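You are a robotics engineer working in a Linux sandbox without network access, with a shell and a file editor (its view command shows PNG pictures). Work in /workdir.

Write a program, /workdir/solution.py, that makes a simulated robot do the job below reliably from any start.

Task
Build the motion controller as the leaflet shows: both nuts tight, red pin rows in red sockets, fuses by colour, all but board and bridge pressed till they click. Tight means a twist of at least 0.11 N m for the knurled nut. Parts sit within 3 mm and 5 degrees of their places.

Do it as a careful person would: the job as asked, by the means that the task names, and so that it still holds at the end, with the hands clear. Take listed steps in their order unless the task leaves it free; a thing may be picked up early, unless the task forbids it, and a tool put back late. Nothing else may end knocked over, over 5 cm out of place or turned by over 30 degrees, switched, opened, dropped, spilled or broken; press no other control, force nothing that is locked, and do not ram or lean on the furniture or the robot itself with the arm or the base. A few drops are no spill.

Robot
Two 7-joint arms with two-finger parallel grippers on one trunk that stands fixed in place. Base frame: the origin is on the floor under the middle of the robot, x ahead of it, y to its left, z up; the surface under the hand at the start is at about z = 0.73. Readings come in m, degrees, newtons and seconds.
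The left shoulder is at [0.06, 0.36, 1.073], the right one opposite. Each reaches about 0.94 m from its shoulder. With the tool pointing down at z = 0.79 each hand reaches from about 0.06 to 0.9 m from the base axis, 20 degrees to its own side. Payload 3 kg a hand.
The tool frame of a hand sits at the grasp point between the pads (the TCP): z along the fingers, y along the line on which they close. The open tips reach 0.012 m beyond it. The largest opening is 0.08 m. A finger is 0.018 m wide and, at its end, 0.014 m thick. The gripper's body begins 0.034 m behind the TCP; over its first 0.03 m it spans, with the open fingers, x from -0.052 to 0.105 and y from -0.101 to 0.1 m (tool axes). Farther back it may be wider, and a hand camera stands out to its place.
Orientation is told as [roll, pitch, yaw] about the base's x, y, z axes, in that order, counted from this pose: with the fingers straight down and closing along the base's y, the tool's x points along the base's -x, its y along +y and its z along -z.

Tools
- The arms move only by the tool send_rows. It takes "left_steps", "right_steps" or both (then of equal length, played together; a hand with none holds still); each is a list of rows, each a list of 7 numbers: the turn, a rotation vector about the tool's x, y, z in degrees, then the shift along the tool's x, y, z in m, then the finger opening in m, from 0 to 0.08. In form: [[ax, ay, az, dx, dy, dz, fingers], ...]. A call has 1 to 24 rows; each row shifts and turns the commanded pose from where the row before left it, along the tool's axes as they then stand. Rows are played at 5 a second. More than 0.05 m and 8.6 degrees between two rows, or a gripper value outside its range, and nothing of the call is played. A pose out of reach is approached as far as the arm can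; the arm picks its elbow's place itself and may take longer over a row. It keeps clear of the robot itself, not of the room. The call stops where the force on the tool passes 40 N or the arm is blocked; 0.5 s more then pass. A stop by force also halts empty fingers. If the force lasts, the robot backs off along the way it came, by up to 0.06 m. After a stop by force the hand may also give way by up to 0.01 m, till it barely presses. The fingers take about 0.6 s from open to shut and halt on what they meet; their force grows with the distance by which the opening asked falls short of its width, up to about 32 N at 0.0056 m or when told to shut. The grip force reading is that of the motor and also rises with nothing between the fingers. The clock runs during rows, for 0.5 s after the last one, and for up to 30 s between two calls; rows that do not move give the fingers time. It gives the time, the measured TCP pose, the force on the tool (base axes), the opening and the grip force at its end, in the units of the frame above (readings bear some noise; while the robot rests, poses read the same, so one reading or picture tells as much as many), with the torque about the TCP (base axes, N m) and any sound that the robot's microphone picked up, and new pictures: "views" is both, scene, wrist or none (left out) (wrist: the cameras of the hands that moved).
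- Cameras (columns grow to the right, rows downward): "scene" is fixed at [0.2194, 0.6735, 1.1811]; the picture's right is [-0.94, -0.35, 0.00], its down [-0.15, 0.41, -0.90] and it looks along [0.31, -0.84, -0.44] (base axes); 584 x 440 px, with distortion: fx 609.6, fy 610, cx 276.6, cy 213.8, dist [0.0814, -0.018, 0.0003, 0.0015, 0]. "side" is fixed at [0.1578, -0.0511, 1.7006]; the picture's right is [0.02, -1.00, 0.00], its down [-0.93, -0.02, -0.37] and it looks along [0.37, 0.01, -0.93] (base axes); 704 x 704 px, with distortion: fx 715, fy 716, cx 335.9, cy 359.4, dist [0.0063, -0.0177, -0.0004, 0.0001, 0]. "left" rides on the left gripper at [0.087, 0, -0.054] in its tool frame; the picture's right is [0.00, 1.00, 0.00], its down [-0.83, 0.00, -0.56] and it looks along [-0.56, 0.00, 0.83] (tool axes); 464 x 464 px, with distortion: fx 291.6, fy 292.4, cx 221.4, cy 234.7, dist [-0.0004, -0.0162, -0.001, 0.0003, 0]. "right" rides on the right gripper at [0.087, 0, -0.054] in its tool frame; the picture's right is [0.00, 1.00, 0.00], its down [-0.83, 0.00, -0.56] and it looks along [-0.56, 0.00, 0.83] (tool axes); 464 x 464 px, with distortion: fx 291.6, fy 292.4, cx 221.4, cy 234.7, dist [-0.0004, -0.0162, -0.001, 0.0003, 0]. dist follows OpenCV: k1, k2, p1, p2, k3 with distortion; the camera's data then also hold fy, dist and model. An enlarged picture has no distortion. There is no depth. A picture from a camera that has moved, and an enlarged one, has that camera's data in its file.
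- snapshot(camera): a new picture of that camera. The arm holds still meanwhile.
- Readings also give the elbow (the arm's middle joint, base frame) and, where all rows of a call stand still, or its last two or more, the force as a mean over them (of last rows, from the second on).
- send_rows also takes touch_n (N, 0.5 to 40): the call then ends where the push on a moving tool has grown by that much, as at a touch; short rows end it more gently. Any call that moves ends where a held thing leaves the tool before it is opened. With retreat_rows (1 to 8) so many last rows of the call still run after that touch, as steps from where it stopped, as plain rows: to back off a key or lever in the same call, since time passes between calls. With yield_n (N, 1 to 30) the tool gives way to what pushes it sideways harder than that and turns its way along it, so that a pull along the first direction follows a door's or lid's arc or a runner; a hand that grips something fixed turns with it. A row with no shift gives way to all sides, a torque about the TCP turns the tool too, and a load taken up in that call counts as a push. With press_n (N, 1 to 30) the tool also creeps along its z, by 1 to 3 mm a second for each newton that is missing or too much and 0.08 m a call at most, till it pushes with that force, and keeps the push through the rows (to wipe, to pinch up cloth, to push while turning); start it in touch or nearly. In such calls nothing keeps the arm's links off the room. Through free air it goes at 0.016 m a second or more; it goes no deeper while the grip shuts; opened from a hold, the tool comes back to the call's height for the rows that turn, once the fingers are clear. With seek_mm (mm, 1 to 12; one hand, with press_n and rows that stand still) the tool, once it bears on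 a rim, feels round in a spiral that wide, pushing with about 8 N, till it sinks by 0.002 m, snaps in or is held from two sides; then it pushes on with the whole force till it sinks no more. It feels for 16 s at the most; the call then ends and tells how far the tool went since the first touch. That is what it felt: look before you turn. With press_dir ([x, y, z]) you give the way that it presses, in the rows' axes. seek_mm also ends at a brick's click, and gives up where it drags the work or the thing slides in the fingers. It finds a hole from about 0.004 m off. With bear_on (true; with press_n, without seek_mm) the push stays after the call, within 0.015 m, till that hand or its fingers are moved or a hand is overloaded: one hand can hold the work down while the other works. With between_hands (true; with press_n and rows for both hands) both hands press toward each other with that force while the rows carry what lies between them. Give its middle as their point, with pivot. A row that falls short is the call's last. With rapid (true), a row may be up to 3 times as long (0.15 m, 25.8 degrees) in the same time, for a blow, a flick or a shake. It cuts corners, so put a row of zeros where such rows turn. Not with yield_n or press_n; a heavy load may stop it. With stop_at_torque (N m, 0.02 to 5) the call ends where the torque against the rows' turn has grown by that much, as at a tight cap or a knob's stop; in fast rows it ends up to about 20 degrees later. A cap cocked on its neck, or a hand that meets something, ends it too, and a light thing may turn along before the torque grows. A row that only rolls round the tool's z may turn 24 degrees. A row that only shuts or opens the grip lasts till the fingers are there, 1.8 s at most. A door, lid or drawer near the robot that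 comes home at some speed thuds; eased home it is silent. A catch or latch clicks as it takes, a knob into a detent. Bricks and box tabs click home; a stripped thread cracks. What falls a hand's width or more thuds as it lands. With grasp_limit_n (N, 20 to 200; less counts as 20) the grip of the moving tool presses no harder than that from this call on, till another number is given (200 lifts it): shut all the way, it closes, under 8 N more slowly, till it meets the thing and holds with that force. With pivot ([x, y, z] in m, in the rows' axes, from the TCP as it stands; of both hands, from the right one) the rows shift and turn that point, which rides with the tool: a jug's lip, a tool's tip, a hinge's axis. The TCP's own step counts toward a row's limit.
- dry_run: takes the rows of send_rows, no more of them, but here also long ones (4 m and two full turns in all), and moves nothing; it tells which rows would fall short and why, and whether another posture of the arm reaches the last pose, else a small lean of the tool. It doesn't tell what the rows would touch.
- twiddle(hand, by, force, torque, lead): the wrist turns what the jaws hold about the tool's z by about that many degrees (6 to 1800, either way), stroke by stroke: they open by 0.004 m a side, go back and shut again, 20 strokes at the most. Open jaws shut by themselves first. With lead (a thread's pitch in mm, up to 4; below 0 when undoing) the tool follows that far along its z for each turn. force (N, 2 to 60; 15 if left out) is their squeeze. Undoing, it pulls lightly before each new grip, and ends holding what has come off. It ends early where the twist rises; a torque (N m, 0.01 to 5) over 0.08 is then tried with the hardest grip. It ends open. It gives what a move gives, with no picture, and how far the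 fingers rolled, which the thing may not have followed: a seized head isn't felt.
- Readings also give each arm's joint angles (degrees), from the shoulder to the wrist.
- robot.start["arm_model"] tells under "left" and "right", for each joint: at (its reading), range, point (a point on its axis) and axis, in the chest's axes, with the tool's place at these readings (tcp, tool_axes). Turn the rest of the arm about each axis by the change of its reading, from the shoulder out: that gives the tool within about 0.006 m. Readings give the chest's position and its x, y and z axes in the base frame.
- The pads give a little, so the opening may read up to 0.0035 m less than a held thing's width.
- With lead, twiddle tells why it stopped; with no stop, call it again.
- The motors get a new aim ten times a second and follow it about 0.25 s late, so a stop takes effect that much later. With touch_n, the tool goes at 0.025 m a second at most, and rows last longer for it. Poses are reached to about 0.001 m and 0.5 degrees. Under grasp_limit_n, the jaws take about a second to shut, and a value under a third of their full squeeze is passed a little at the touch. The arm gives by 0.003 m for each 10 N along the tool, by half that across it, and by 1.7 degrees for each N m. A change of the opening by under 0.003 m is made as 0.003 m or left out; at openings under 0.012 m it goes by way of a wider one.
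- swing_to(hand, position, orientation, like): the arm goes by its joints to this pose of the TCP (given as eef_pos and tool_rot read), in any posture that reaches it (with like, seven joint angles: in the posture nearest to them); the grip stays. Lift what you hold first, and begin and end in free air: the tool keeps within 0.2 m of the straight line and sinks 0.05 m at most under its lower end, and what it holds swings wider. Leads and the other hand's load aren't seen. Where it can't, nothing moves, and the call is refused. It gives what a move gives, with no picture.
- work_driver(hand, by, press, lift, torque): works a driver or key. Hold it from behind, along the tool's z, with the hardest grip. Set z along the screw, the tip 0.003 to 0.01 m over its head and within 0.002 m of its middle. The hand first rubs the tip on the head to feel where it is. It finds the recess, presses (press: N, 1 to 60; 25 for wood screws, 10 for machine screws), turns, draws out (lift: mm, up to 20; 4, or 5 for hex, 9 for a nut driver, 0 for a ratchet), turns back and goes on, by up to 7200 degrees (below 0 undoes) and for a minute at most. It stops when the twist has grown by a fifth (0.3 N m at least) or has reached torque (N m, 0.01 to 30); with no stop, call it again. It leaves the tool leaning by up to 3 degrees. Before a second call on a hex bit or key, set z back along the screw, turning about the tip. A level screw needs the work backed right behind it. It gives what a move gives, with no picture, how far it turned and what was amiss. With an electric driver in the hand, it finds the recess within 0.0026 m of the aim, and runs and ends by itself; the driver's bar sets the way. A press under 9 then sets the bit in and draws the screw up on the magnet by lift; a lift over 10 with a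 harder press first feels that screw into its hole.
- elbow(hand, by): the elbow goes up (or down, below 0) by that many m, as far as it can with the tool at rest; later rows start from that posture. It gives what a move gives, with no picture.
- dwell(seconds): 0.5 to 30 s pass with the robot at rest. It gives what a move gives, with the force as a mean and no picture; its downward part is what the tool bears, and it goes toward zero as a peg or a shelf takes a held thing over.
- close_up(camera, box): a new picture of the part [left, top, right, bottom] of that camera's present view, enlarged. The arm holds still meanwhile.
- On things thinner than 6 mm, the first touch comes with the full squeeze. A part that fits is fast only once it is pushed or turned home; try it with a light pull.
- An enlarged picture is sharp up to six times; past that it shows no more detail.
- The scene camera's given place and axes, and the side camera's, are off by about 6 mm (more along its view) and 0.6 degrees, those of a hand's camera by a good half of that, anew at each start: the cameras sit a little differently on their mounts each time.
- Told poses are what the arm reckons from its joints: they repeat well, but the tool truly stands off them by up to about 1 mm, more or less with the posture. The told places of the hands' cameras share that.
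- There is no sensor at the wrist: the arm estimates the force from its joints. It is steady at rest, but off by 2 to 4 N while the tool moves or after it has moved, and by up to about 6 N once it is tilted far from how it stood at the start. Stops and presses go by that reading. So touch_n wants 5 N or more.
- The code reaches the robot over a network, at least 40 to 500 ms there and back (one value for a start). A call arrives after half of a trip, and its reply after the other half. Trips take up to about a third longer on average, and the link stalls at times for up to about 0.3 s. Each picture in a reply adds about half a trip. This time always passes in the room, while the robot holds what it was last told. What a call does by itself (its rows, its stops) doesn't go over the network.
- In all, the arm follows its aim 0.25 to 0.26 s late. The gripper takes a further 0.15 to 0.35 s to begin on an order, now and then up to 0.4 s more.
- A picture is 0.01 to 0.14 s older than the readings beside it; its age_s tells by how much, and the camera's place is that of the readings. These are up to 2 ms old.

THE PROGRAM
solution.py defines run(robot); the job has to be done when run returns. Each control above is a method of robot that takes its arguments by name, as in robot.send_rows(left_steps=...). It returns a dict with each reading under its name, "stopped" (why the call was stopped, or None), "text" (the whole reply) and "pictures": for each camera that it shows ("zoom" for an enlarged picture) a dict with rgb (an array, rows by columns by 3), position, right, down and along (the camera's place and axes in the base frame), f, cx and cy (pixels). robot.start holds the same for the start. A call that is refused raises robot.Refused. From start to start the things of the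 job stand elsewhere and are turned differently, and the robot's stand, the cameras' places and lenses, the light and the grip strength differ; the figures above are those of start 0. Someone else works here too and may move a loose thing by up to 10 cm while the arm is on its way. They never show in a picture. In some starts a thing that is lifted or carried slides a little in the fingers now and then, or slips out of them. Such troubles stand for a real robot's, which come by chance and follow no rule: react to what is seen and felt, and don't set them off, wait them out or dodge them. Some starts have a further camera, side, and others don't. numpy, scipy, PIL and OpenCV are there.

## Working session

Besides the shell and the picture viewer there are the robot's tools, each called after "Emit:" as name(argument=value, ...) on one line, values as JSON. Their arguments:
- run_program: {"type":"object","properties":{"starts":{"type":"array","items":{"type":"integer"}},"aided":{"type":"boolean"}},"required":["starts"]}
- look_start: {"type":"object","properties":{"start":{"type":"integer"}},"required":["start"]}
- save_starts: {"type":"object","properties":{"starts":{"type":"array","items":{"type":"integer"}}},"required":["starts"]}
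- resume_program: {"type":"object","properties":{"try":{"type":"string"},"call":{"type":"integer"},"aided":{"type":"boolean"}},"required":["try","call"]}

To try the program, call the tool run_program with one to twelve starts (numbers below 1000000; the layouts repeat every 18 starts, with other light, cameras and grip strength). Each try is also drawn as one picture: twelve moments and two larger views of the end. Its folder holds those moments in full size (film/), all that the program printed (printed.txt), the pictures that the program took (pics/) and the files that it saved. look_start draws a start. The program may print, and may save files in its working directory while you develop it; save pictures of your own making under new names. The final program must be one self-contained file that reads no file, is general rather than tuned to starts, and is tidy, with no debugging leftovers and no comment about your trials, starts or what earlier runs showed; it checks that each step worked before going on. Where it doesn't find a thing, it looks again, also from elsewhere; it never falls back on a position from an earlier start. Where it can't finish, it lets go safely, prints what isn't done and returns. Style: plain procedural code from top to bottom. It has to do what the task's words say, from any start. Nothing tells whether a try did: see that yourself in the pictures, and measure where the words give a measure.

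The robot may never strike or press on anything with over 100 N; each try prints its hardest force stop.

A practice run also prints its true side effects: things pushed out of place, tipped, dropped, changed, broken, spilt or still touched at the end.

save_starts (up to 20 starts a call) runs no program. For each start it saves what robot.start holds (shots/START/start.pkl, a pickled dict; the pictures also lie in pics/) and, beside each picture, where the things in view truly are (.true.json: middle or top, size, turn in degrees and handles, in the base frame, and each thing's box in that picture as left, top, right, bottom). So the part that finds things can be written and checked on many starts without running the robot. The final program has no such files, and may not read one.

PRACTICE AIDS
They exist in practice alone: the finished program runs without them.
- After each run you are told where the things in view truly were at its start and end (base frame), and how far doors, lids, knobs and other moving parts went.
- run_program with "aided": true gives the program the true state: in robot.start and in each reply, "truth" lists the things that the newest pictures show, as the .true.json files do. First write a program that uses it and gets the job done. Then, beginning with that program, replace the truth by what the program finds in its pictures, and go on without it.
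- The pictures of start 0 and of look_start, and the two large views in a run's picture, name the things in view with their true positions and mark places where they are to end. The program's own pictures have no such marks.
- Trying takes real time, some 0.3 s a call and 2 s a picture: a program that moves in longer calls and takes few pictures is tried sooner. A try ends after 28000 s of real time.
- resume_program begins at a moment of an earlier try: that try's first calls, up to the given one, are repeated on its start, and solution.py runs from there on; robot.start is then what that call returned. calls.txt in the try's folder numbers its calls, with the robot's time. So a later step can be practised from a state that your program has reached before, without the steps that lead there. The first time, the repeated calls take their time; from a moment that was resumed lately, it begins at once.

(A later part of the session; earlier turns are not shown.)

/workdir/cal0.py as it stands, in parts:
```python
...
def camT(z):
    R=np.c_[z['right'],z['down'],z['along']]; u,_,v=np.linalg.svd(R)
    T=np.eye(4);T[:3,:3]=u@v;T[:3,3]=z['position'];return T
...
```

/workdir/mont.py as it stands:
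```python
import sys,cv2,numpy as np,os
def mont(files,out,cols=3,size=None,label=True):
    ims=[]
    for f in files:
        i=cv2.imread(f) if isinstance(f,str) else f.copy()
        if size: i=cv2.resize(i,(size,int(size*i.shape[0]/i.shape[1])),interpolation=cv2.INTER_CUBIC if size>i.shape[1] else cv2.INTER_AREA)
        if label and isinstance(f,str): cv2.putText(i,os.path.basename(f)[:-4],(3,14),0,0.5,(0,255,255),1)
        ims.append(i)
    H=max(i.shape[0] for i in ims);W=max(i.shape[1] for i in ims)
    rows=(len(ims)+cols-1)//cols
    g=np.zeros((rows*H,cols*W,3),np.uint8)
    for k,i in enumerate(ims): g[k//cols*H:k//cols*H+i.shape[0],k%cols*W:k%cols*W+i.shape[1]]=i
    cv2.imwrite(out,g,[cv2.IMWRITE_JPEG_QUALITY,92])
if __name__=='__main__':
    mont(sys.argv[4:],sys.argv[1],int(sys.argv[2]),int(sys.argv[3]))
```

View /workdir/v/a.jpg

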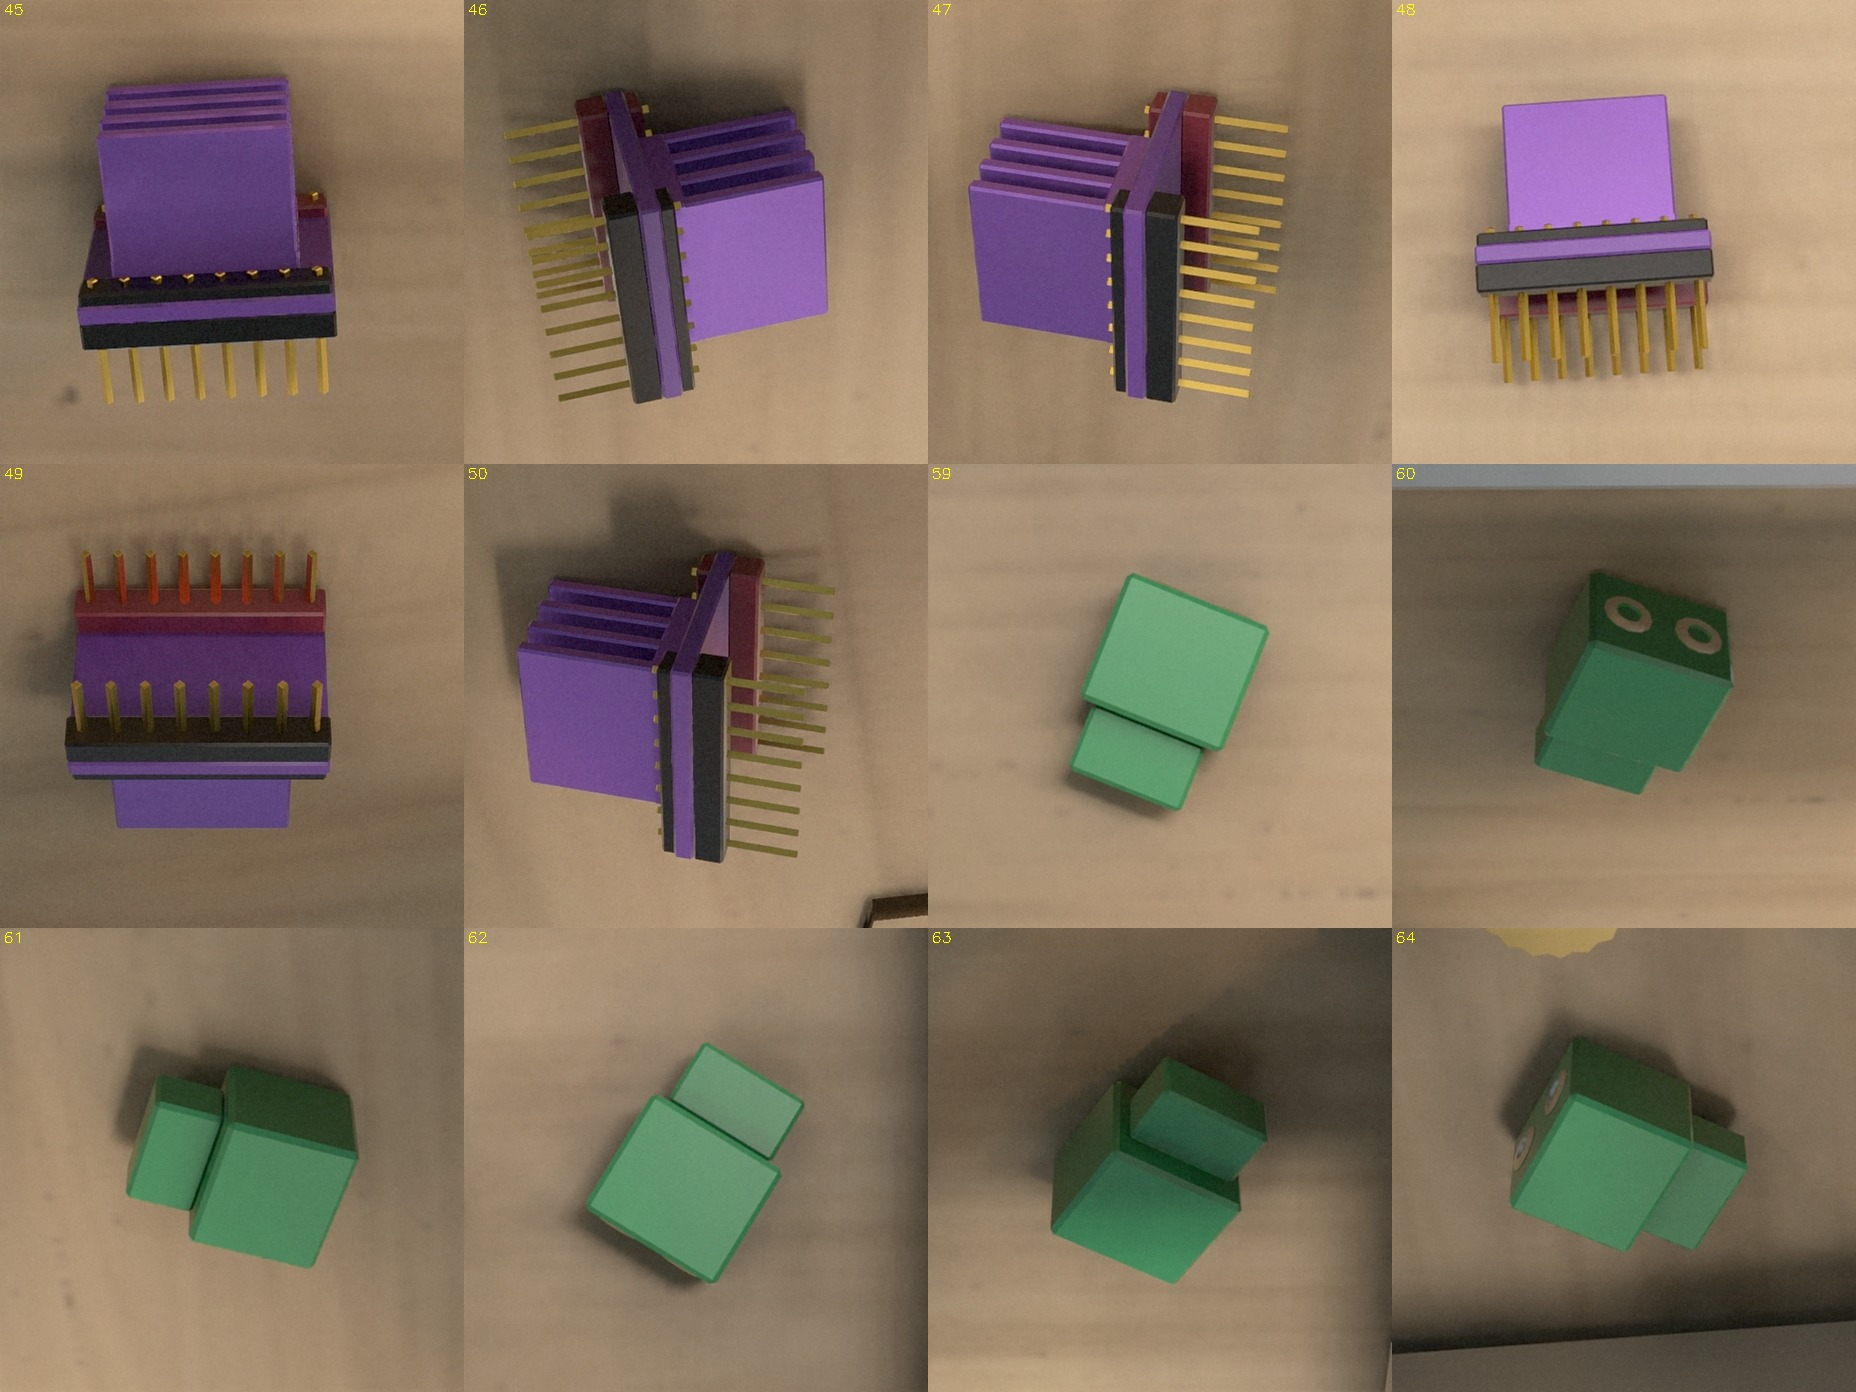

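View /workdir/v/b.jpg

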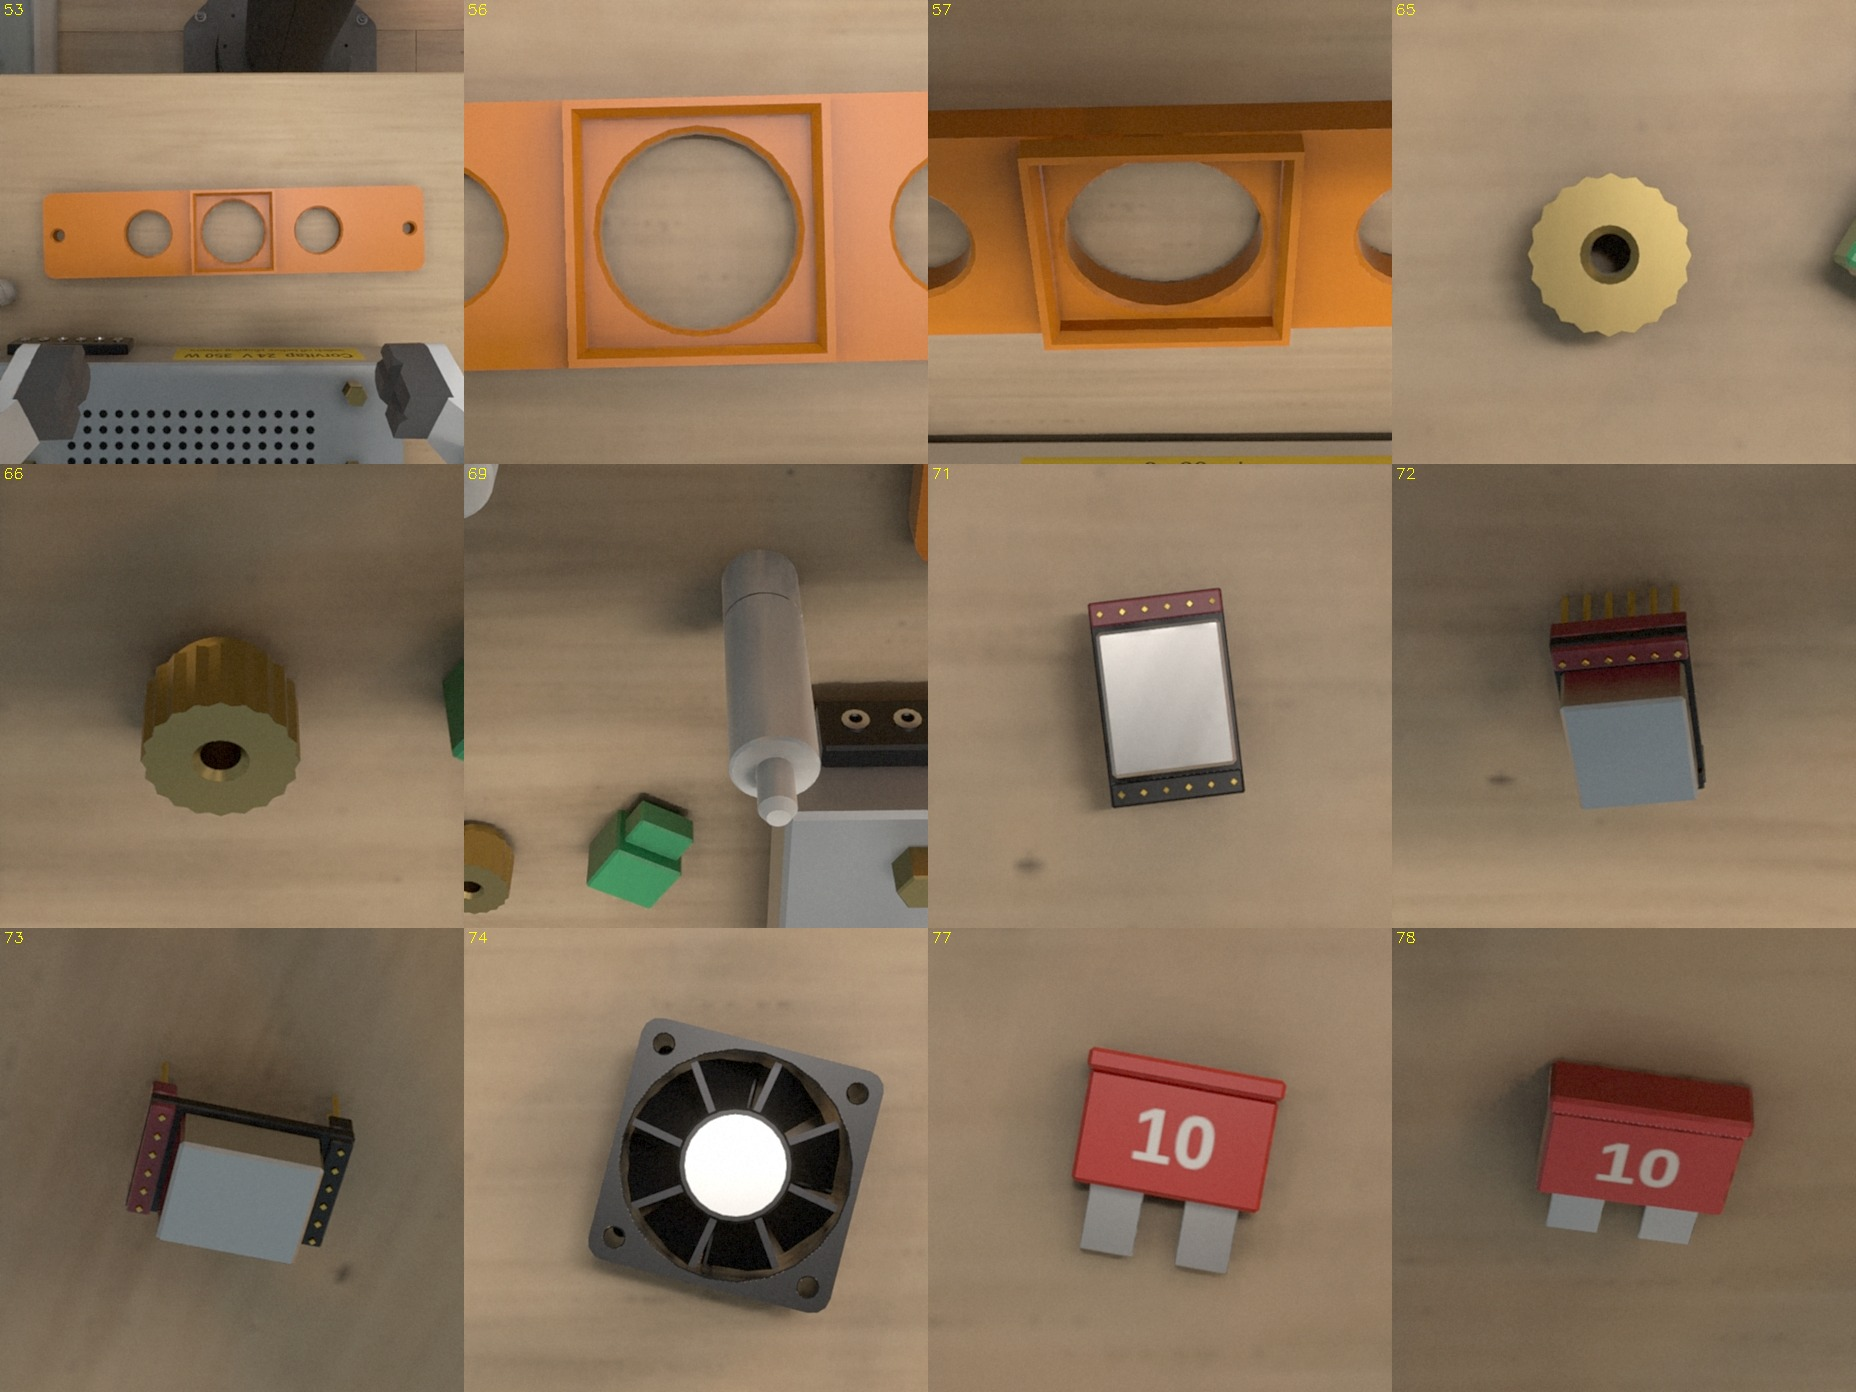

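```bash
mkdir -p /workdir/src; cd /workdir; cat > src/a_head.py <<'EOF'
"""Builds the motion controller from the leaflet with two arms.

The hand cameras are calibrated on the fingers and on the vent holes of the power supply. Every
part is found by colour and measured by fitting a model of its edges to enlarged pictures. Parts
that lie on their side are stood up by passing them from one hand to the other. Each move is
checked against a model of the room, and each step is checked before the next one begins.

Poses are 4 x 4 matrices in metres; the sizes of parts are written in millimetres.
"""
import itertools

import cv2
import numpy as np
from scipy.optimize import least_squares
from scipy.spatial import ConvexHull, cKDTree
from scipy.spatial.transform import Rotation

MM = 0.001
HANDS = ("right", "left")
OTHER = {"left": "right", "right": "left"}

# What the program knows at present: the robot, its last readings, the room and the things in it.
state = {}


# ---------------------------------------------------------------------------------------------
# Poses
# ---------------------------------------------------------------------------------------------

def pose(position=(0, 0, 0), rotation=None):
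    result = np.eye(4)
    result[:3, 3] = position
    if rotation is not None:
        result[:3, :3] = rotation
    return result


def shift(x=0.0, y=0.0, z=0.0):
    return pose((x, y, z))


def turn(axis, degrees):
    return pose(rotation=Rotation.from_euler(axis, degrees, degrees=True).as_matrix())


def from_vector(vector):
    """The pose of a shift (m) and a rotation vector (radians)."""
    return pose(vector[:3], Rotation.from_rotvec(vector[3:]).as_matrix())


def to_vector(matrix):
    return np.r_[matrix[:3, 3], Rotation.from_matrix(matrix[:3, :3]).as_rotvec()]


def inverse(matrix):
    return pose(-matrix[:3, :3].T @ matrix[:3, 3], matrix[:3, :3].T)


def moved(matrix, points):
    return np.asarray(points, float) @ matrix[:3, :3].T + matrix[:3, 3]


def raised(matrix, height):
    return shift(z=height) @ matrix


def apart(first, second):
    """The distance (m) and the angle (degrees) between two poses."""
    step = to_vector(inverse(first) @ second)
    return np.linalg.norm(step[:3]), np.degrees(np.linalg.norm(step[3:]))


def unit(vector):
    return vector / (np.linalg.norm(vector, axis=-1, keepdims=True) + 1e-12)


FINGERS_DOWN = turn("y", 180)


def hand_pose(position, yaw=0.0, pitch=0.0):
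    return pose(position) @ turn("z", yaw) @ turn("y", pitch) @ FINGERS_DOWN


EOF
cat > src/b_arm.py <<'EOF'
# ---------------------------------------------------------------------------------------------
# The shape and the reach of the arms
# ---------------------------------------------------------------------------------------------

# Link parameters (offset, length, twist) and the mapping from link angles to the joints' readings.
LINKS = ((0, 0, 0), (0, 0, -90), (0, 0.316, 90), (0.0825, 0, 90), (-0.0825, 0.384, -90), (0, 0, 90),
         (0.088, 0, 90))
LINK_FRAMES = [turn("x", twist) @ shift(offset, 0, length) for offset, length, twist in LINKS]
TOOL_ON_WRIST = shift(z=0.207) @ turn("z", 135)
JOINT_SIGN = {"right": np.array([1, 1, 1, -1, 1, -1, 1]), "left": np.array([-1, 1, -1, -1, -1, -1, -1])}
JOINT_ZERO = {"right": np.array([0, 0, 0, 0, 0, 180, -45]), "left": np.array([0, 0, 0, 0, 0, 180, 45])}
SHOULDER = {"right": np.array([0.06, -0.36, 1.073]), "left": np.array([0.06, 0.36, 1.073])}
JOINT_LOW = np.array([-150, -90, -150, -165, -152, 12, -152])
JOINT_HIGH = np.array([150, 90, 150, -34, 152, 200, 152])


def lump(low, high, radius=0.0):
    """A box with rounded edges, given in mm, as one row: middle, axes, half sizes, radius."""
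    low, high = np.array(low) * MM, np.array(high) * MM
    return np.r_[(low + high) / 2, np.eye(3).ravel(), np.abs(high - low) / 2, radius * MM][None]


def placed(matrix, lumps):
    """The lumps at one pose, or at each of a stack of poses."""
    rotation = matrix[..., None, :3, :3]
    middle = (rotation @ lumps[:, :3, None])[..., 0] + matrix[..., None, :3, 3]
    axes = rotation @ lumps[:, 3:12].reshape(-1, 3, 3)
    sizes = np.broadcast_to(lumps[:, 12:], middle.shape[:-1] + (4,))
    return np.concatenate([middle, axes.reshape(middle.shape[:-1] + (9,)), sizes], -1)


def clearance(lumps, others, limit=0.05):
    """How far a set of lumps, or each of a stack of sets, at least stays from the others."""
    flat = lumps.reshape(-1, 16)
    result = np.full(len(flat), limit)
    axes = others[:, 3:12].reshape(-1, 3, 3)
    local = np.abs((flat[:, :3] @ axes).transpose(1, 0, 2) - np.einsum("ni,nij->nj", others[:, :3], axes))
    rough = np.linalg.norm(np.maximum(local - others[:, 12:15], 0), axis=2) - others[:, 15]
    rough -= (np.linalg.norm(flat[:, 12:15], axis=1) + flat[:, 15])[:, None]
    rows, columns = np.nonzero(rough < limit)
    for begin in range(0, len(rows), 20000):
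        i, j = rows[begin:begin + 20000], columns[begin:begin + 20000]
        a, b = flat[i], others[j]
        axes_a = a[:, 3:12].reshape(-1, 3, 3)
        relative = axes_a.transpose(0, 2, 1) @ axes[j]
        between = np.einsum("ni,nij->nj", b[:, :3] - a[:, :3], axes_a)
        own, theirs = np.broadcast_to(np.eye(3), relative.shape), relative.transpose(0, 2, 1)
        near_a = np.clip(between, -a[:, 12:15], a[:, 12:15])
        towards = np.clip(np.einsum("ni,nij->nj", near_a - between, relative), -b[:, 12:15], b[:, 12:15])
        near_b = between + np.einsum("nij,nj->ni", relative, towards)
        nearest = near_b - np.clip(near_b, -a[:, 12:15], a[:, 12:15])
        crossed = np.cross(own[:, :, None], theirs[:, None]).reshape(-1, 9, 3)
        ways = np.concatenate([own, theirs, crossed, nearest[:, None]], 1)
        length = np.linalg.norm(ways, axis=2)
        span = (np.abs(ways @ between[:, :, None]) - np.abs(ways) @ a[:, 12:15, None]
                - np.abs(ways @ relative) @ b[:, 12:15, None])[..., 0]
        gap = np.where(length > 1e-5, span / np.maximum(length, 1e-5), -1).max(1) - a[:, 15] - b[:, 15]
        np.minimum.at(result, i, np.maximum(gap, rough[i, j]))
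    return result.reshape(lumps.shape[:-1]).min(-1)


ARM_LUMPS = ((0, lump((0, 0, -300), (0, 0, -60), 75)), (0, lump((0, -75, 0), (0, 75, 0), 60)),
             (2, lump((0, 0, -250), (0, 0, -70), 62)), (3, lump((0, 0, -58), (0, 0, 58), 57)),
             (4, lump((0, 0, -320), (0, 0, -220), 60)), (4, lump((-10, 50, -200), (10, 80, -140), 32)),
             (4, lump((-10, 80, -140), (10, 95, -30), 28)), (4, lump((0, 0, 0), (0, 80, 0), 54)),
             (5, lump((10, -5, 0), (88, 32, 0), 50)), (6, lump((0, 0, 10), (0, 0, 70), 46)),
             (6, lump((45, 45, 80), (50, 50, 80), 28)))
PALM = np.vstack([lump((-15, -94, -50), (15, 94, -40), 6), lump((-14, -93, -98), (14, 93, -55), 10),
                  lump((-52, -17, -82), (-28, 17, -44)), lump((40, -7, -85), (85, 7, -62)),
                  placed(shift(0.089, 0, -0.062) @ turn("y", -34), lump((-13, -13, -13), (13, 13, 13)))])
FINGER = np.vstack([lump((-9, 0, -7), (9, 15, 12)), lump((-10, 8, -20), (10, 22, -7)),
                    lump((-11, 10, -35), (11, 26, -20))])


def finger_lumps(opening):
    one = placed(shift(y=opening / 2), FINGER)
    return np.vstack([one, placed(turn("z", 180), one)])


def hand_lumps(opening):
    return np.vstack([finger_lumps(opening), PALM])


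def link_poses(hand, angles):
    """The pose of each link, for link angles in degrees (one posture or a stack)."""
    angles = np.radians(angles)
    frame, frames = pose(SHOULDER[hand]), []
    for index, link in enumerate(LINK_FRAMES):
        spin = np.zeros(angles.shape[:-1] + (4, 4)) + np.eye(4)
        spin[..., 0, 0] = spin[..., 1, 1] = np.cos(angles[..., index])
        spin[..., 1, 0] = np.sin(angles[..., index])
        spin[..., 0, 1] = -spin[..., 1, 0]
        frame = frame @ link @ spin
        frames.append(frame)
    return frames


def arm_lumps(hand, angles, on_tool):
    frames = link_poses(hand, angles)
    return np.concatenate([placed(frames[link], lumps) for link, lumps in ARM_LUMPS]
                          + [placed(frames[6] @ TOOL_ON_WRIST, on_tool)], -2)


def all_postures(hand, tool):
    """The postures that reach the tool's pose, one or more for each angle of the last joint."""
    wrist = tool @ inverse(TOOL_ON_WRIST)
    q7 = np.radians(np.arange(JOINT_LOW[6], JOINT_HIGH[6], 1.0))
    sixth = wrist[:3, :3] @ Rotation.from_euler("ZX", np.c_[-q7, 0 * q7 - np.pi / 2]).as_matrix()
    back = np.einsum("nji,nj->ni", sixth, SHOULDER[hand] - wrist[:3, 3] + 0.088 * sixth[:, :, 0])
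    upper, fore = np.hypot(0.316, 0.0825), np.hypot(0.384, 0.0825)
    cosine = (upper ** 2 + fore ** 2 - (back ** 2).sum(1)) / (2 * upper * fore)
    q4 = np.arccos(np.clip(cosine, -1, 1)) + np.arctan2(0.316, 0.0825) + np.arctan2(0.384, 0.0825) - 2 * np.pi
    across = 0.0825 - 0.0825 * np.cos(q4) - 0.316 * np.sin(q4)
    along = 0.0825 * np.sin(q4) - 0.316 * np.cos(q4) - 0.384
    sine = along / np.hypot(back[:, 0], back[:, 1])
    keep = (np.abs(cosine) < 1) & (np.abs(sine) < 1)
    if not keep.any():
        return np.zeros((0, 7))
    q4, q7, back, across, sine, sixth = (a[keep] for a in (q4, q7, back, across, sine, sixth))
    found = []
    for angle in (np.arcsin(sine), np.pi - np.arcsin(sine)):
        q6 = angle - np.arctan2(back[:, 1], back[:, 0])
        q5 = np.arctan2(0, across) - np.arctan2(-back[:, 2], np.cos(q6) * back[:, 0] - np.sin(q6) * back[:, 1])
        third = sixth
        for q, twist in ((q6, 90), (q5, -90), (q4, 90)):
            third = third @ Rotation.from_euler("ZX", np.c_[-q, 0 * q - np.radians(twist)]).as_matrix()
        q2 = np.arccos(np.clip(third[:, 2, 2], -1, 1))
        q1, q3 = np.arctan2(third[:, 1, 2], third[:, 0, 2]), np.arctan2(third[:, 2, 1], -third[:, 2, 0])
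        found += [np.c_[q1, q2, q3, q4, q5, q6, q7], np.c_[q1 + np.pi, -q2, q3 + np.pi, q4, q5, q6, q7]]
    found = (np.degrees(np.vstack(found)) - JOINT_LOW) % 360 + JOINT_LOW
    return found[(found <= JOINT_HIGH).all(1)]


def strain(angles):
    """How awkward postures are: twisted links, a stretched arm and joints near their ends."""
    room = np.minimum(angles - JOINT_LOW, JOINT_HIGH - angles)
    return (((angles / (110, 150, 55, np.inf, 90, np.inf, 170)) ** 2).sum(-1)
            + (np.maximum(1 - room / 20, 0) ** 2).sum(-1))


EOF
cat > build.py <<'EOF'
import glob,sys
def source(extra=None,upto='z'):
    s=''.join(open(f).read() for f in sorted(glob.glob('/workdir/src/*.py')) if f.split('/')[-1][0]<=upto)
    if extra: s+='\n'+open(extra).read()
    return s.rstrip()+'\n'
if __name__=='__main__':
    open('/workdir/solution.py','w').write(''.join([source()]+['\n\n'+open(f).read() for f in sys.argv[1:]]))
EOF
cat > lib.py <<'EOF'
import glob as _g
for _f in sorted(_g.glob('/workdir/src/*.py')): exec(compile(open(_f).read(),_f,'exec'))
import pickle,time,json
from mont import mont
np.set_printoptions(precision=3,suppress=True,linewidth=170)
EOF
cat > t_arm.py <<'EOF'
from lib import *
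from cal0 import camT
ims=[]
for s in (0,2,6,7,9,13):
    d=pickle.load(open(f'shots/{s}/start.pkl','rb')); z=d['pictures']['side']; im=z['rgb'][...,::-1].copy(); C=camT(z)
    for h in HANDS:
        q=(np.array(d['arm_model'][h]['at'])-JOINT_ZERO[h])*JOINT_SIGN[h]
        T=link_poses(h,q)[6]@TOOL_ON_WRIST
        t=time.time();Q=all_postures(h,T);t=time.time()-t
        print(h,q,(T[:3,3]-d[h+'_eef_pos'])*1000,apart(pose(rotation=T[:3,:3]),FINGERS_DOWN)[1].round(2),len(Q),np.abs(link_poses(h,Q)[6]@TOOL_ON_WRIST-T).max().round(9),Q[strain(Q).argmin()].round(),round(t,4))
        for l in arm_lumps(h,q,hand_lumps(0.08)):
            c=np.array(list(itertools.product((-1,1),repeat=3)))*l[12:15]@l[3:12].reshape(3,3).T+l[:3]
            c=(c[:,None]+unit(np.random.randn(300,3))*l[15]).reshape(-1,3)
            p=moved(inverse(C),c);uv=p[:,:2]/p[:,2:]*z['f']+[z['cx'],z['cy']]
            cv2.polylines(im,[cv2.convexHull(uv.astype('i4'))],True,(0,0,255),1)
    ims.append(im)
mont(ims,'v/a.jpg',3)
print(d['arm_model']['left']['range'][6],d['arm_model']['right']['range'][6])
EOF
python3 t_arm.py
```

```text
right [  -0.09    2.05   -0.08 -126.13    0.01  128.16   44.83] [-0.176 -0.17  -0.097] 0.02 188 0.0 [  -5.    2.    5. -126.   -0.  128.   45.] 0.0017
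left [ -28.96    0.79   -8.38 -125.64    0.13  126.41    7.56] [ 0.049 -0.202  0.023] 0.03 187 0.0 [ -63.    1.   25. -126.   -0.  126.    8.] 0.0014
right [  -5.12  -27.14    4.63 -160.      2.91  132.91   42.03] [-0.223 -0.115 -0.104] 0.03 182 0.0 [  -3.  -27.    3. -160.    2.  133.   43.] 0.0018
left [ -19.28    8.71   -4.49 -118.08    0.84  126.76   20.72] [-0.214 -0.442 -0.127] 0.06 165 0.0 [ -21.    9.   -2. -118.    0.  127.   21.] 0.0012
right [ -25.85  -23.72    1.96 -148.91    0.96  125.12   20.26] [-0.302 -0.01   0.116] 0.15 176 0.0 [ -19.  -24.   -5. -149.   -2.  125.   23.] 0.0017
left [ -43.42   15.08   -3.52 -110.96    1.12  126.02   -2.45] [-0.14  -0.157 -0.012] 0.03 119 0.0 [ -37.   15.  -11. -111.    3.  126.   -4.] 0.001
right [ -16.39  -33.75    1.57 -151.76    1.03  118.07   29.46] [-0.307 -0.069 -0.109] 0.07 179 0.0 [ -13.  -34.   -1. -152.   -1.  118.   31.] 0.0022
left [ -47.02   10.77    0.39 -105.42   -0.08  116.18   -1.63] [-0.057 -0.223  0.156] 0.03 122 0.0 [ -38.   11.   -9. -105.    2.  116.   -3.] 0.0011
right [   2.68  -31.97    4.43 -155.04    2.82  123.13   49.89] [-0.248 -0.315  0.07 ] 0.02 181 0.0 [   3.  -32.    4. -155.    3.  123.   50.] 0.002
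left [ -18.18    6.39   -5.49 -115.97    0.69  122.33   20.98] [ 0.233 -0.227  0.05 ] 0.03 169 0.0 [ -18.    6.   -5. -116.    1.  122.   21.] 0.0012
right [   3.31  -32.88    4.69 -153.03    2.94  120.27   50.65] [-0.127 -0.282  0.037] 0.14 181 0.0 [   4.  -33.    4. -153.    3.  120.   51.] 0.002
left [-13.53  15.87  -7.06 -98.28   2.1  114.03  23.82] [ 0.121 -0.463  0.167] 0.01 134 0.0 [-14.  16.  -6. -98.   2. 114.  24.] 0.0011
[-209.0, 119.0] [-209.0, 119.0]
```

View /workdir/v/a.jpg

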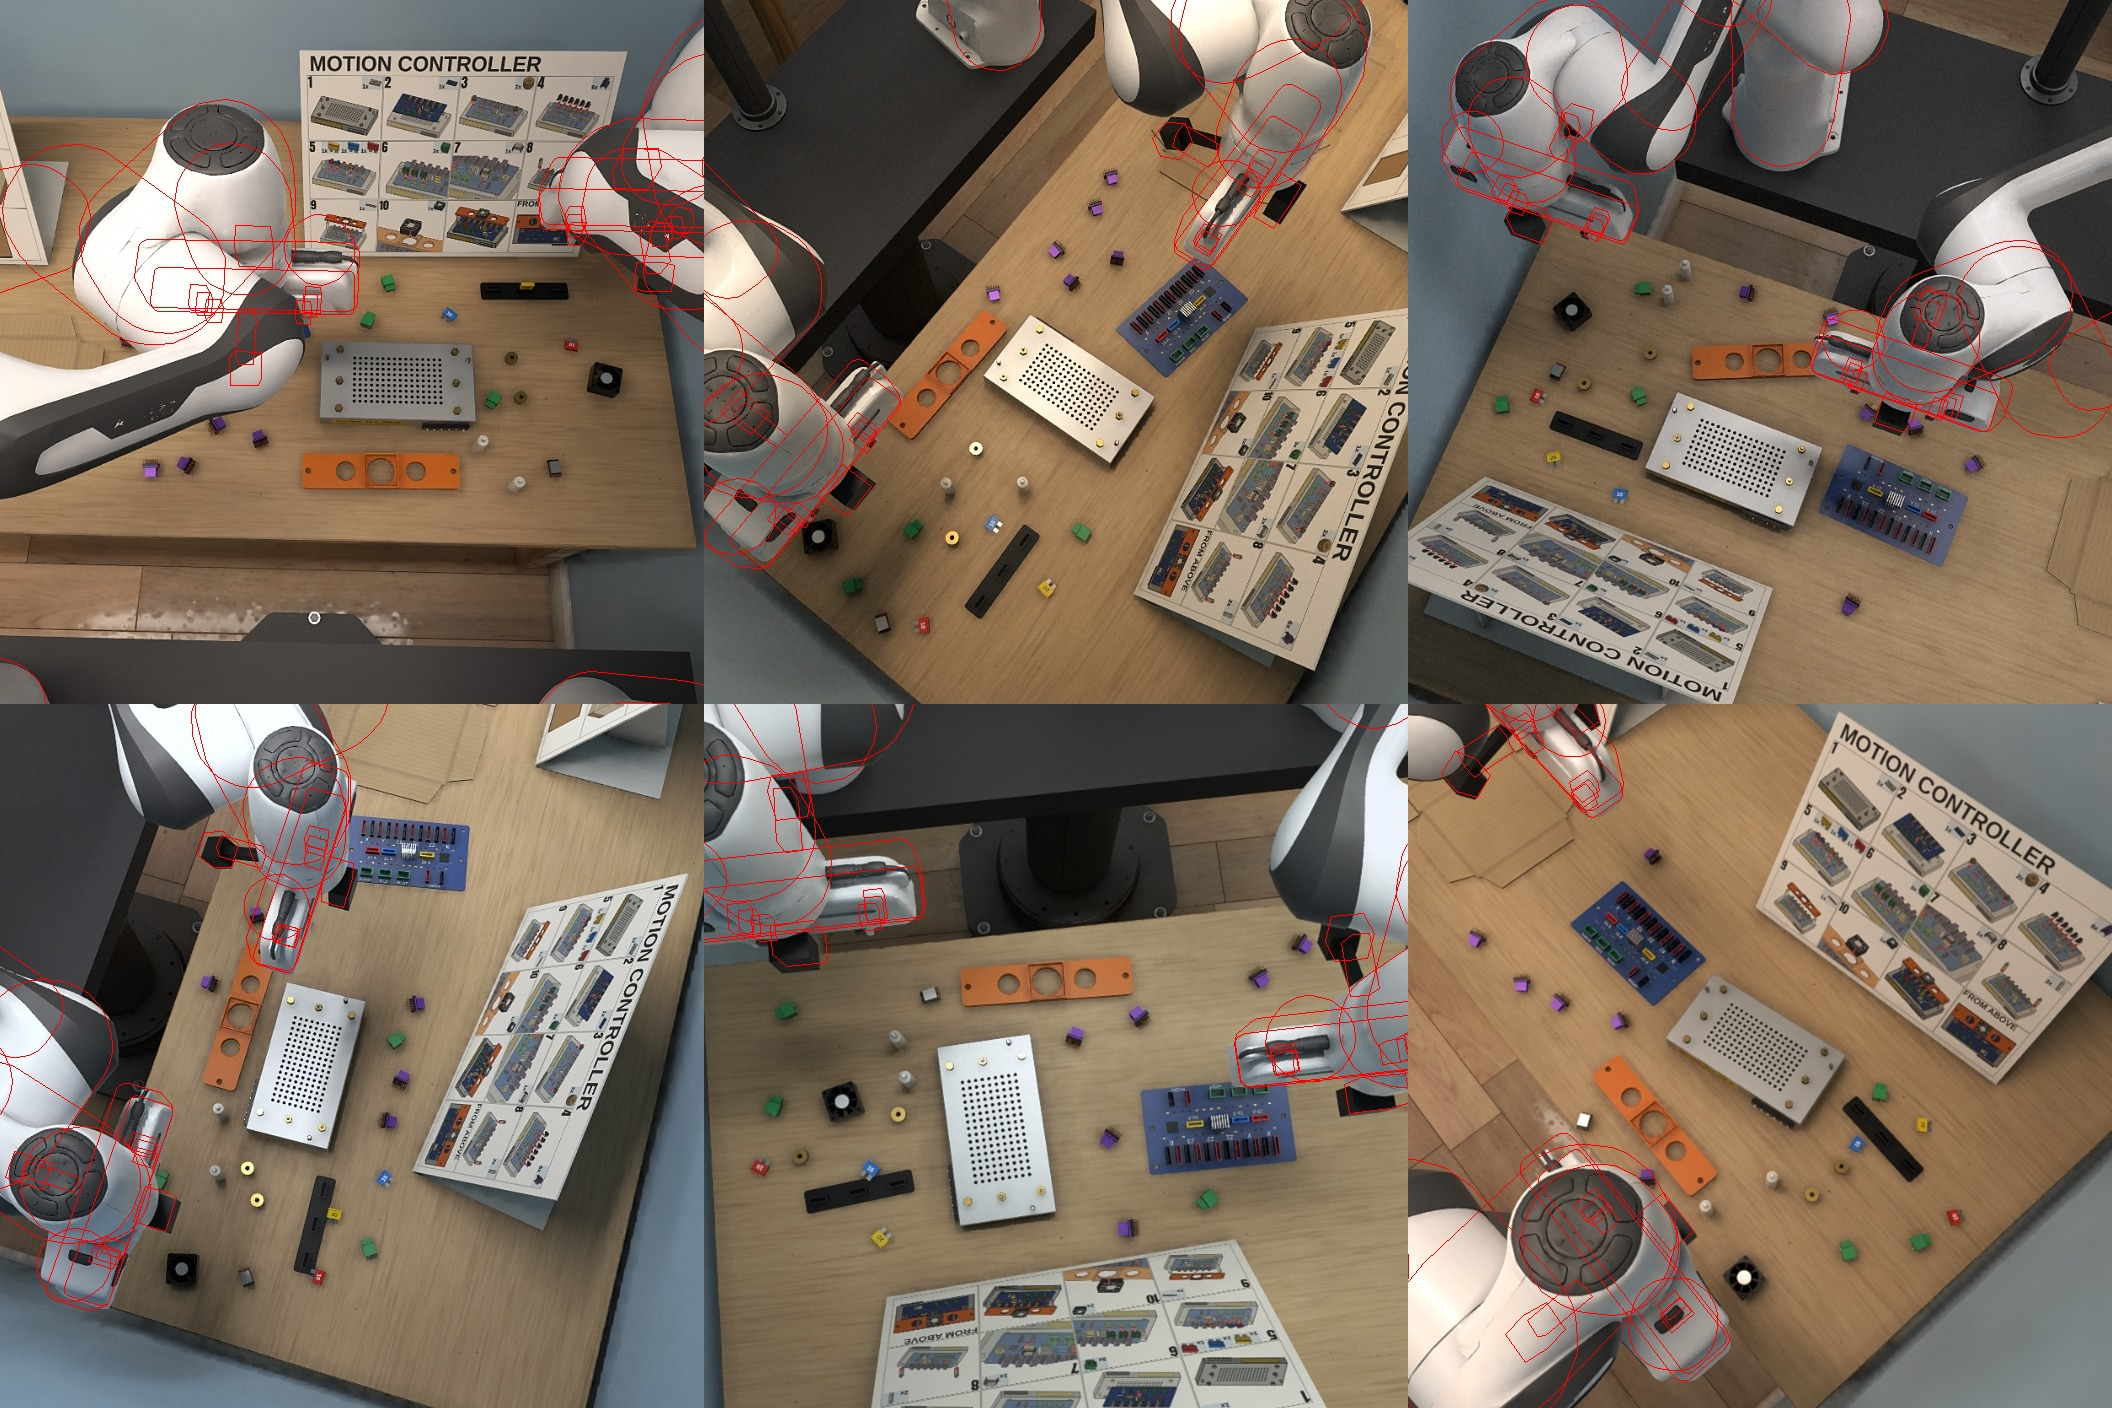

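```bash
cd /workdir; python3 - <<'EOF'
s=open('src/b_arm.py').read()
a=s.index('JOINT_SIGN =');b=s.index('JOINT_LOW =')
s=s[:a]+'''JOINT_SIGN = np.array([1, 1, 1, -1, 1, -1, 1])
JOINT_ZERO = np.array([0, 0, 0, 0, 0, 180, -45])
SHOULDER = np.array([0.06, -0.36, 1.073])
MIRROR = {"right": np.eye(4), "left": np.diag([1.0, -1, 1, 1])}
'''+s[b:]
s=s.replace("# Link parameters (offset, length, twist) and the mapping from link angles to the joints' readings.","# The right arm's links (offset, length, twist) and the mapping from their angles to the joints'\n# readings. The left arm is its mirror image.")
s=s.replace("frame, frames = pose(SHOULDER[hand]), []","frame, frames = MIRROR[hand] @ pose(SHOULDER), []")
s=s.replace('''def arm_lumps(hand, angles, on_tool):
    frames = link_poses(hand, angles)
    return np.concatenate([placed(frames[link], lumps) for link, lumps in ARM_LUMPS]
                          + [placed(frames[6] @ TOOL_ON_WRIST, on_tool)], -2)
''','''def tool_pose(hand, angles):
    return link_poses(hand, angles)[6] @ TOOL_ON_WRIST @ MIRROR[hand]


def arm_lumps(hand, angles, on_tool):
    frames = link_poses(hand, angles)
    return np.concatenate([placed(frames[link], lumps) for link, lumps in ARM_LUMPS]
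                          + [placed(frames[6] @ TOOL_ON_WRIST @ MIRROR[hand], on_tool)], -2)
''')
s=s.replace("wrist = tool @ inverse(TOOL_ON_WRIST)","wrist = MIRROR[hand] @ tool @ MIRROR[hand] @ inverse(TOOL_ON_WRIST)")
s=s.replace("SHOULDER[hand] - wrist","SHOULDER - wrist")
s=s.replace("(6, lump((45, 45, 80), (50, 50, 80), 28)))","(6, placed(turn(\"z\", 45), lump((40, -14, 76), (68, 14, 86), 18))))")
open('src/b_arm.py','w').write(s)
s=open('t_arm.py').read()
s=s.replace("JOINT_ZERO[h]","JOINT_ZERO").replace("JOINT_SIGN[h]","JOINT_SIGN").replace("link_poses(h,q)[6]@TOOL_ON_WRIST","tool_pose(h,q)").replace("link_poses(h,Q)[6]@TOOL_ON_WRIST","tool_pose(h,Q)").replace("(0,2,6,7,9,13)","(0,6,13)")
open('t_arm.py','w').write(s)
EOF
python3 t_arm.py
cat > src/c_model.py <<'EOF'
# ---------------------------------------------------------------------------------------------
# Models made of convex pieces, and what a camera sees of them
# ---------------------------------------------------------------------------------------------

COLOURS = ("wood", "purple", "red", "blue", "yellow", "green", "orange", "brass", "grey", "black", "any")
ANY = COLOURS.index("any")
SIGNS = np.array(list(itertools.product((-1, 1), repeat=3)))


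def cuboid(colour, x, y, bottom, top, width, depth, bevel=0.0):
    half = np.array([width, depth, top - bottom]) / 2
    corners = SIGNS * half if not bevel else np.vstack([SIGNS * (half - bevel * (1 - axis)) for axis in np.eye(3)])
    return colour, corners + (x, y, (bottom + top) / 2)


def plate(colour, bottom, top, width, depth, radius):
    angles = np.radians(np.arange(0, 91, 22.5))
    arc = np.c_[np.cos(angles), np.sin(angles)] * radius + (width / 2 - radius, depth / 2 - radius)
    return colour, np.vstack([np.c_[arc * sign[:2], np.full(len(arc), top if sign[2] > 0 else bottom)]
                              for sign in SIGNS])


def turned(colour, x, y, profile, sides=20):
    """A round piece from its (height, radius) pairs."""
    angles = np.arange(sides) * 2 * np.pi / sides
    return colour, np.vstack([np.c_[x + radius * np.cos(angles), y + radius * np.sin(angles), 0 * angles + height]
                              for height, radius in profile])


def make_model(pieces):
    corners, planes, edges, faces, owner = [], [], [], [], []
    for index, (_, points) in enumerate(pieces):
        hull = ConvexHull(points)
        same = np.abs(hull.equations[:, None] - hull.equations).max(2) < 1e-6
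        face = same.argmax(1)
        first = sum(map(len, corners))
        for one, (triangle, neighbours) in enumerate(zip(hull.simplices, hull.neighbors)):
            for side, two in enumerate(neighbours):
                if face[one] < face[two]:
                    edges.append(np.delete(triangle, side) + first)
                    faces.append(hull.equations[[one, two], :3])
                    owner.append(index)
        corners.append(points * MM)
        planes.append(hull.equations[np.unique(face)] * (1, 1, 1, MM))
    return dict(corners=np.vstack(corners), planes=planes, edges=np.array(edges), faces=np.array(faces),
                owner=np.array(owner), colour=np.array([COLOURS.index(colour) for colour, _ in pieces]),
                low=np.array([points.min(0) for points in corners]),
                high=np.array([points.max(0) for points in corners]))


def middle_of(model):
    return (model["low"].min(0) + model["high"].max(0)) / 2


def project(picture, points):
    local = moved(inverse(picture["pose"]), points)
    return local[..., :2] / np.maximum(local[..., 2:], 1e-4) * picture["f"] + picture["centre"]


def rays(picture, pixels):
    """Directions in the base frame, of length 1 along the camera's axis."""
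    flat = (np.asarray(pixels, float) - picture["centre"]) / picture["f"]
    return np.concatenate([flat, np.ones(flat.shape[:-1] + (1,))], -1) @ picture["pose"][:3, :3].T


def on_level(picture, pixels, height):
    ways, eye = rays(picture, pixels), picture["pose"][:3, 3]
    return eye + ways * (height - eye[2]) / np.minimum(ways[..., 2:], -1e-3)


def cast(picture, pixels, scene):
    """For each pixel: the depth, the entry of the scene [(model, pose)], its piece and the colour met."""
    ways = rays(picture, pixels)
    depth = np.full(len(ways), np.inf)
    entry, piece, colour = np.full((3, len(ways)), -1)
    for number, (model, place) in enumerate(scene):
        ends = np.where(SIGNS[None] < 0, model["low"][:, None], model["high"][:, None])
        outline = project(picture, moved(place, ends))
        low, high = outline.min(1), outline.max(1)
        within = np.nonzero(((pixels >= low.min(0)) & (pixels <= high.max(0))).all(1))[0]
        if not len(within):
            continue
        eye, local = moved(inverse(place), picture["pose"][:3, 3]), ways[within] @ place[:3, :3]
        u, v = pixels[within].T
        for index, planes in enumerate(model["planes"]):
            near = np.nonzero((u >= low[index, 0]) & (u <= high[index, 0])
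                              & (v >= low[index, 1]) & (v <= high[index, 1]))[0]
            if not len(near):
                continue
            slope = planes[:, :3] @ local[near].T + 1e-15
            reach = -(planes[:, :3] @ eye + planes[:, 3])[:, None] / slope
            enter = np.where(slope < 0, reach, -np.inf).max(0)
            hit = (enter > 0) & (enter < np.where(slope > 0, reach, np.inf).min(0)) & (enter < depth[within[near]])
            rows = within[near[hit]]
            depth[rows], entry[rows], piece[rows], colour[rows] = enter[hit], number, index, model["colour"][index]
    return depth, entry, piece, colour


def visible_edges(picture, model, place, others, spacing):
    """Points on those edges of the model that the picture should show, about spacing pixels apart."""
    ends = moved(place, model["corners"])[model["edges"]]
    facing = np.einsum("eki,ei->ek", model["faces"] @ place[:3, :3].T, picture["pose"][:3, 3] - ends[:, 0]) > 0
    crease = facing.all(1) & ((model["faces"][:, 0] * model["faces"][:, 1]).sum(1) < 0.5)
    ahead = (moved(inverse(picture["pose"]), ends)[..., 2] > 0.02).all(1)
    span = np.diff(project(picture, ends), axis=1)[:, 0]
    count = np.round(np.linalg.norm(span, axis=1) / spacing + 0.25).astype(int)
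    count = np.minimum(count, 400) * (((facing.sum(1) == 1) | crease) & ahead)
    edge = np.repeat(np.arange(len(ends)), count)
    share = (np.arange(len(edge)) - np.repeat(np.cumsum(count) - count, count) + 0.5) / count[edge]
    points = ends[edge, 0] + share[:, None] * (ends[edge, 1] - ends[edge, 0])
    pixels = project(picture, points)
    keep = ((pixels > 6) & (pixels < len(picture["rgb"]) - 7)).all(1)
    edge, share, points, pixels = edge[keep], share[keep], points[keep], pixels[keep]
    normal = unit(span[edge])[:, ::-1] * (1, -1)
    met = cast(picture, np.vstack([pixels - normal, pixels + normal]), [(model, place)] + others)
    depth, entry, piece, colour = (values.reshape(2, -1) for values in met)
    own = (entry == 0) & (piece == model["owner"][edge])
    outer, column = own[0].astype(int), np.arange(len(edge))
    inside, outside = model["colour"][model["owner"][edge]], colour[outer, column]
    behind = depth[outer, column] - moved(inverse(picture["pose"]), points)[:, 2]
    contour = (own.sum(0) == 1) & (behind > -0.5 * MM) & ((inside != outside) | (behind > 2 * MM))
    keep = (contour | (own.all(0) & crease[edge])) & (inside != ANY)
    return {key: values[keep] for key, values in dict(
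        points=moved(inverse(place), points), normal=normal * (2 * outer - 1)[:, None], inside=inside,
        outside=outside, edge=edge, share=share).items()}


def profiles(image, pixels, normal, steps):
    """The image along short lines across the edges, averaged a little along them."""
    total = 0
    for aside in (-1.3, 0, 1.3):
        at = (pixels + aside * normal[:, ::-1] * (1, -1))[:, None] + steps[:, None] * normal[:, None]
        total = total + cv2.remap(image, at.astype(np.float32), None, cv2.INTER_LINEAR,
                                  borderMode=cv2.BORDER_REPLICATE)
    return total / 3


def sharp_edges(picture, pixels, normal, window):
    """The offset of the clearest step in colour across each edge, and how clear it is."""
    steps = np.arange(-window - 1.5, window + 1.6, 0.5)
    values = profiles(picture["smooth"], pixels, normal, steps)
    slope = np.linalg.norm(values[:, 2:] - values[:, :-2], axis=2)
    steps = steps[1:-1]
    peak = (slope[:, 1:-1] >= slope[:, :-2]) & (slope[:, 1:-1] > slope[:, 2:])
    best = (peak * slope[:, 1:-1] * np.exp(-0.5 * (steps[1:-1] / window) ** 2)).argmax(1) + 1
    row = np.arange(len(best))
    before, top, after = slope[row, best - 1], slope[row, best], slope[row, best + 1]
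    offset = steps[best] + 0.25 * np.clip((after - before) / np.maximum(2 * top - before - after, 1e-6), -1, 1)
    return offset, peak[row, best - 1] * np.clip((top - 2.0) / 8, 0, 1)


EOF
```

```text
right [  -0.09    2.05   -0.08 -126.13    0.01  128.16   44.83] [-0.176 -0.17  -0.097] 0.02 188 0.0 [  -5.    2.    5. -126.   -0.  128.   45.] 0.0017
left [  28.96    0.79    8.38 -125.64   -0.13  126.41   82.44] [ 0.049 -0.202  0.023] 0.03 187 0.0 [  63.    1.  -25. -126.    0.  126.   82.] 0.0018
right [ -25.85  -23.72    1.96 -148.91    0.96  125.12   20.26] [-0.302 -0.01   0.116] 0.15 176 0.0 [ -19.  -24.   -5. -149.   -2.  125.   23.] 0.0019
left [  43.42   15.08    3.52 -110.96   -1.12  126.02   92.45] [-0.14  -0.157 -0.012] 0.03 119 0.0 [  41.   15.    6. -111.   -2.  126.   93.] 0.0014
right [   3.31  -32.88    4.69 -153.03    2.94  120.27   50.65] [-0.127 -0.282  0.037] 0.14 181 0.0 [   4.  -33.    4. -153.    3.  120.   51.] 0.002
left [ 13.53  15.87   7.06 -98.28  -2.1  114.03  66.18] [ 0.121 -0.463  0.167] 0.01 134 0.0 [ 19.  16.   1. -98.  -0. 114.  65.] 0.0011
[-209.0, 119.0] [-209.0, 119.0]
```

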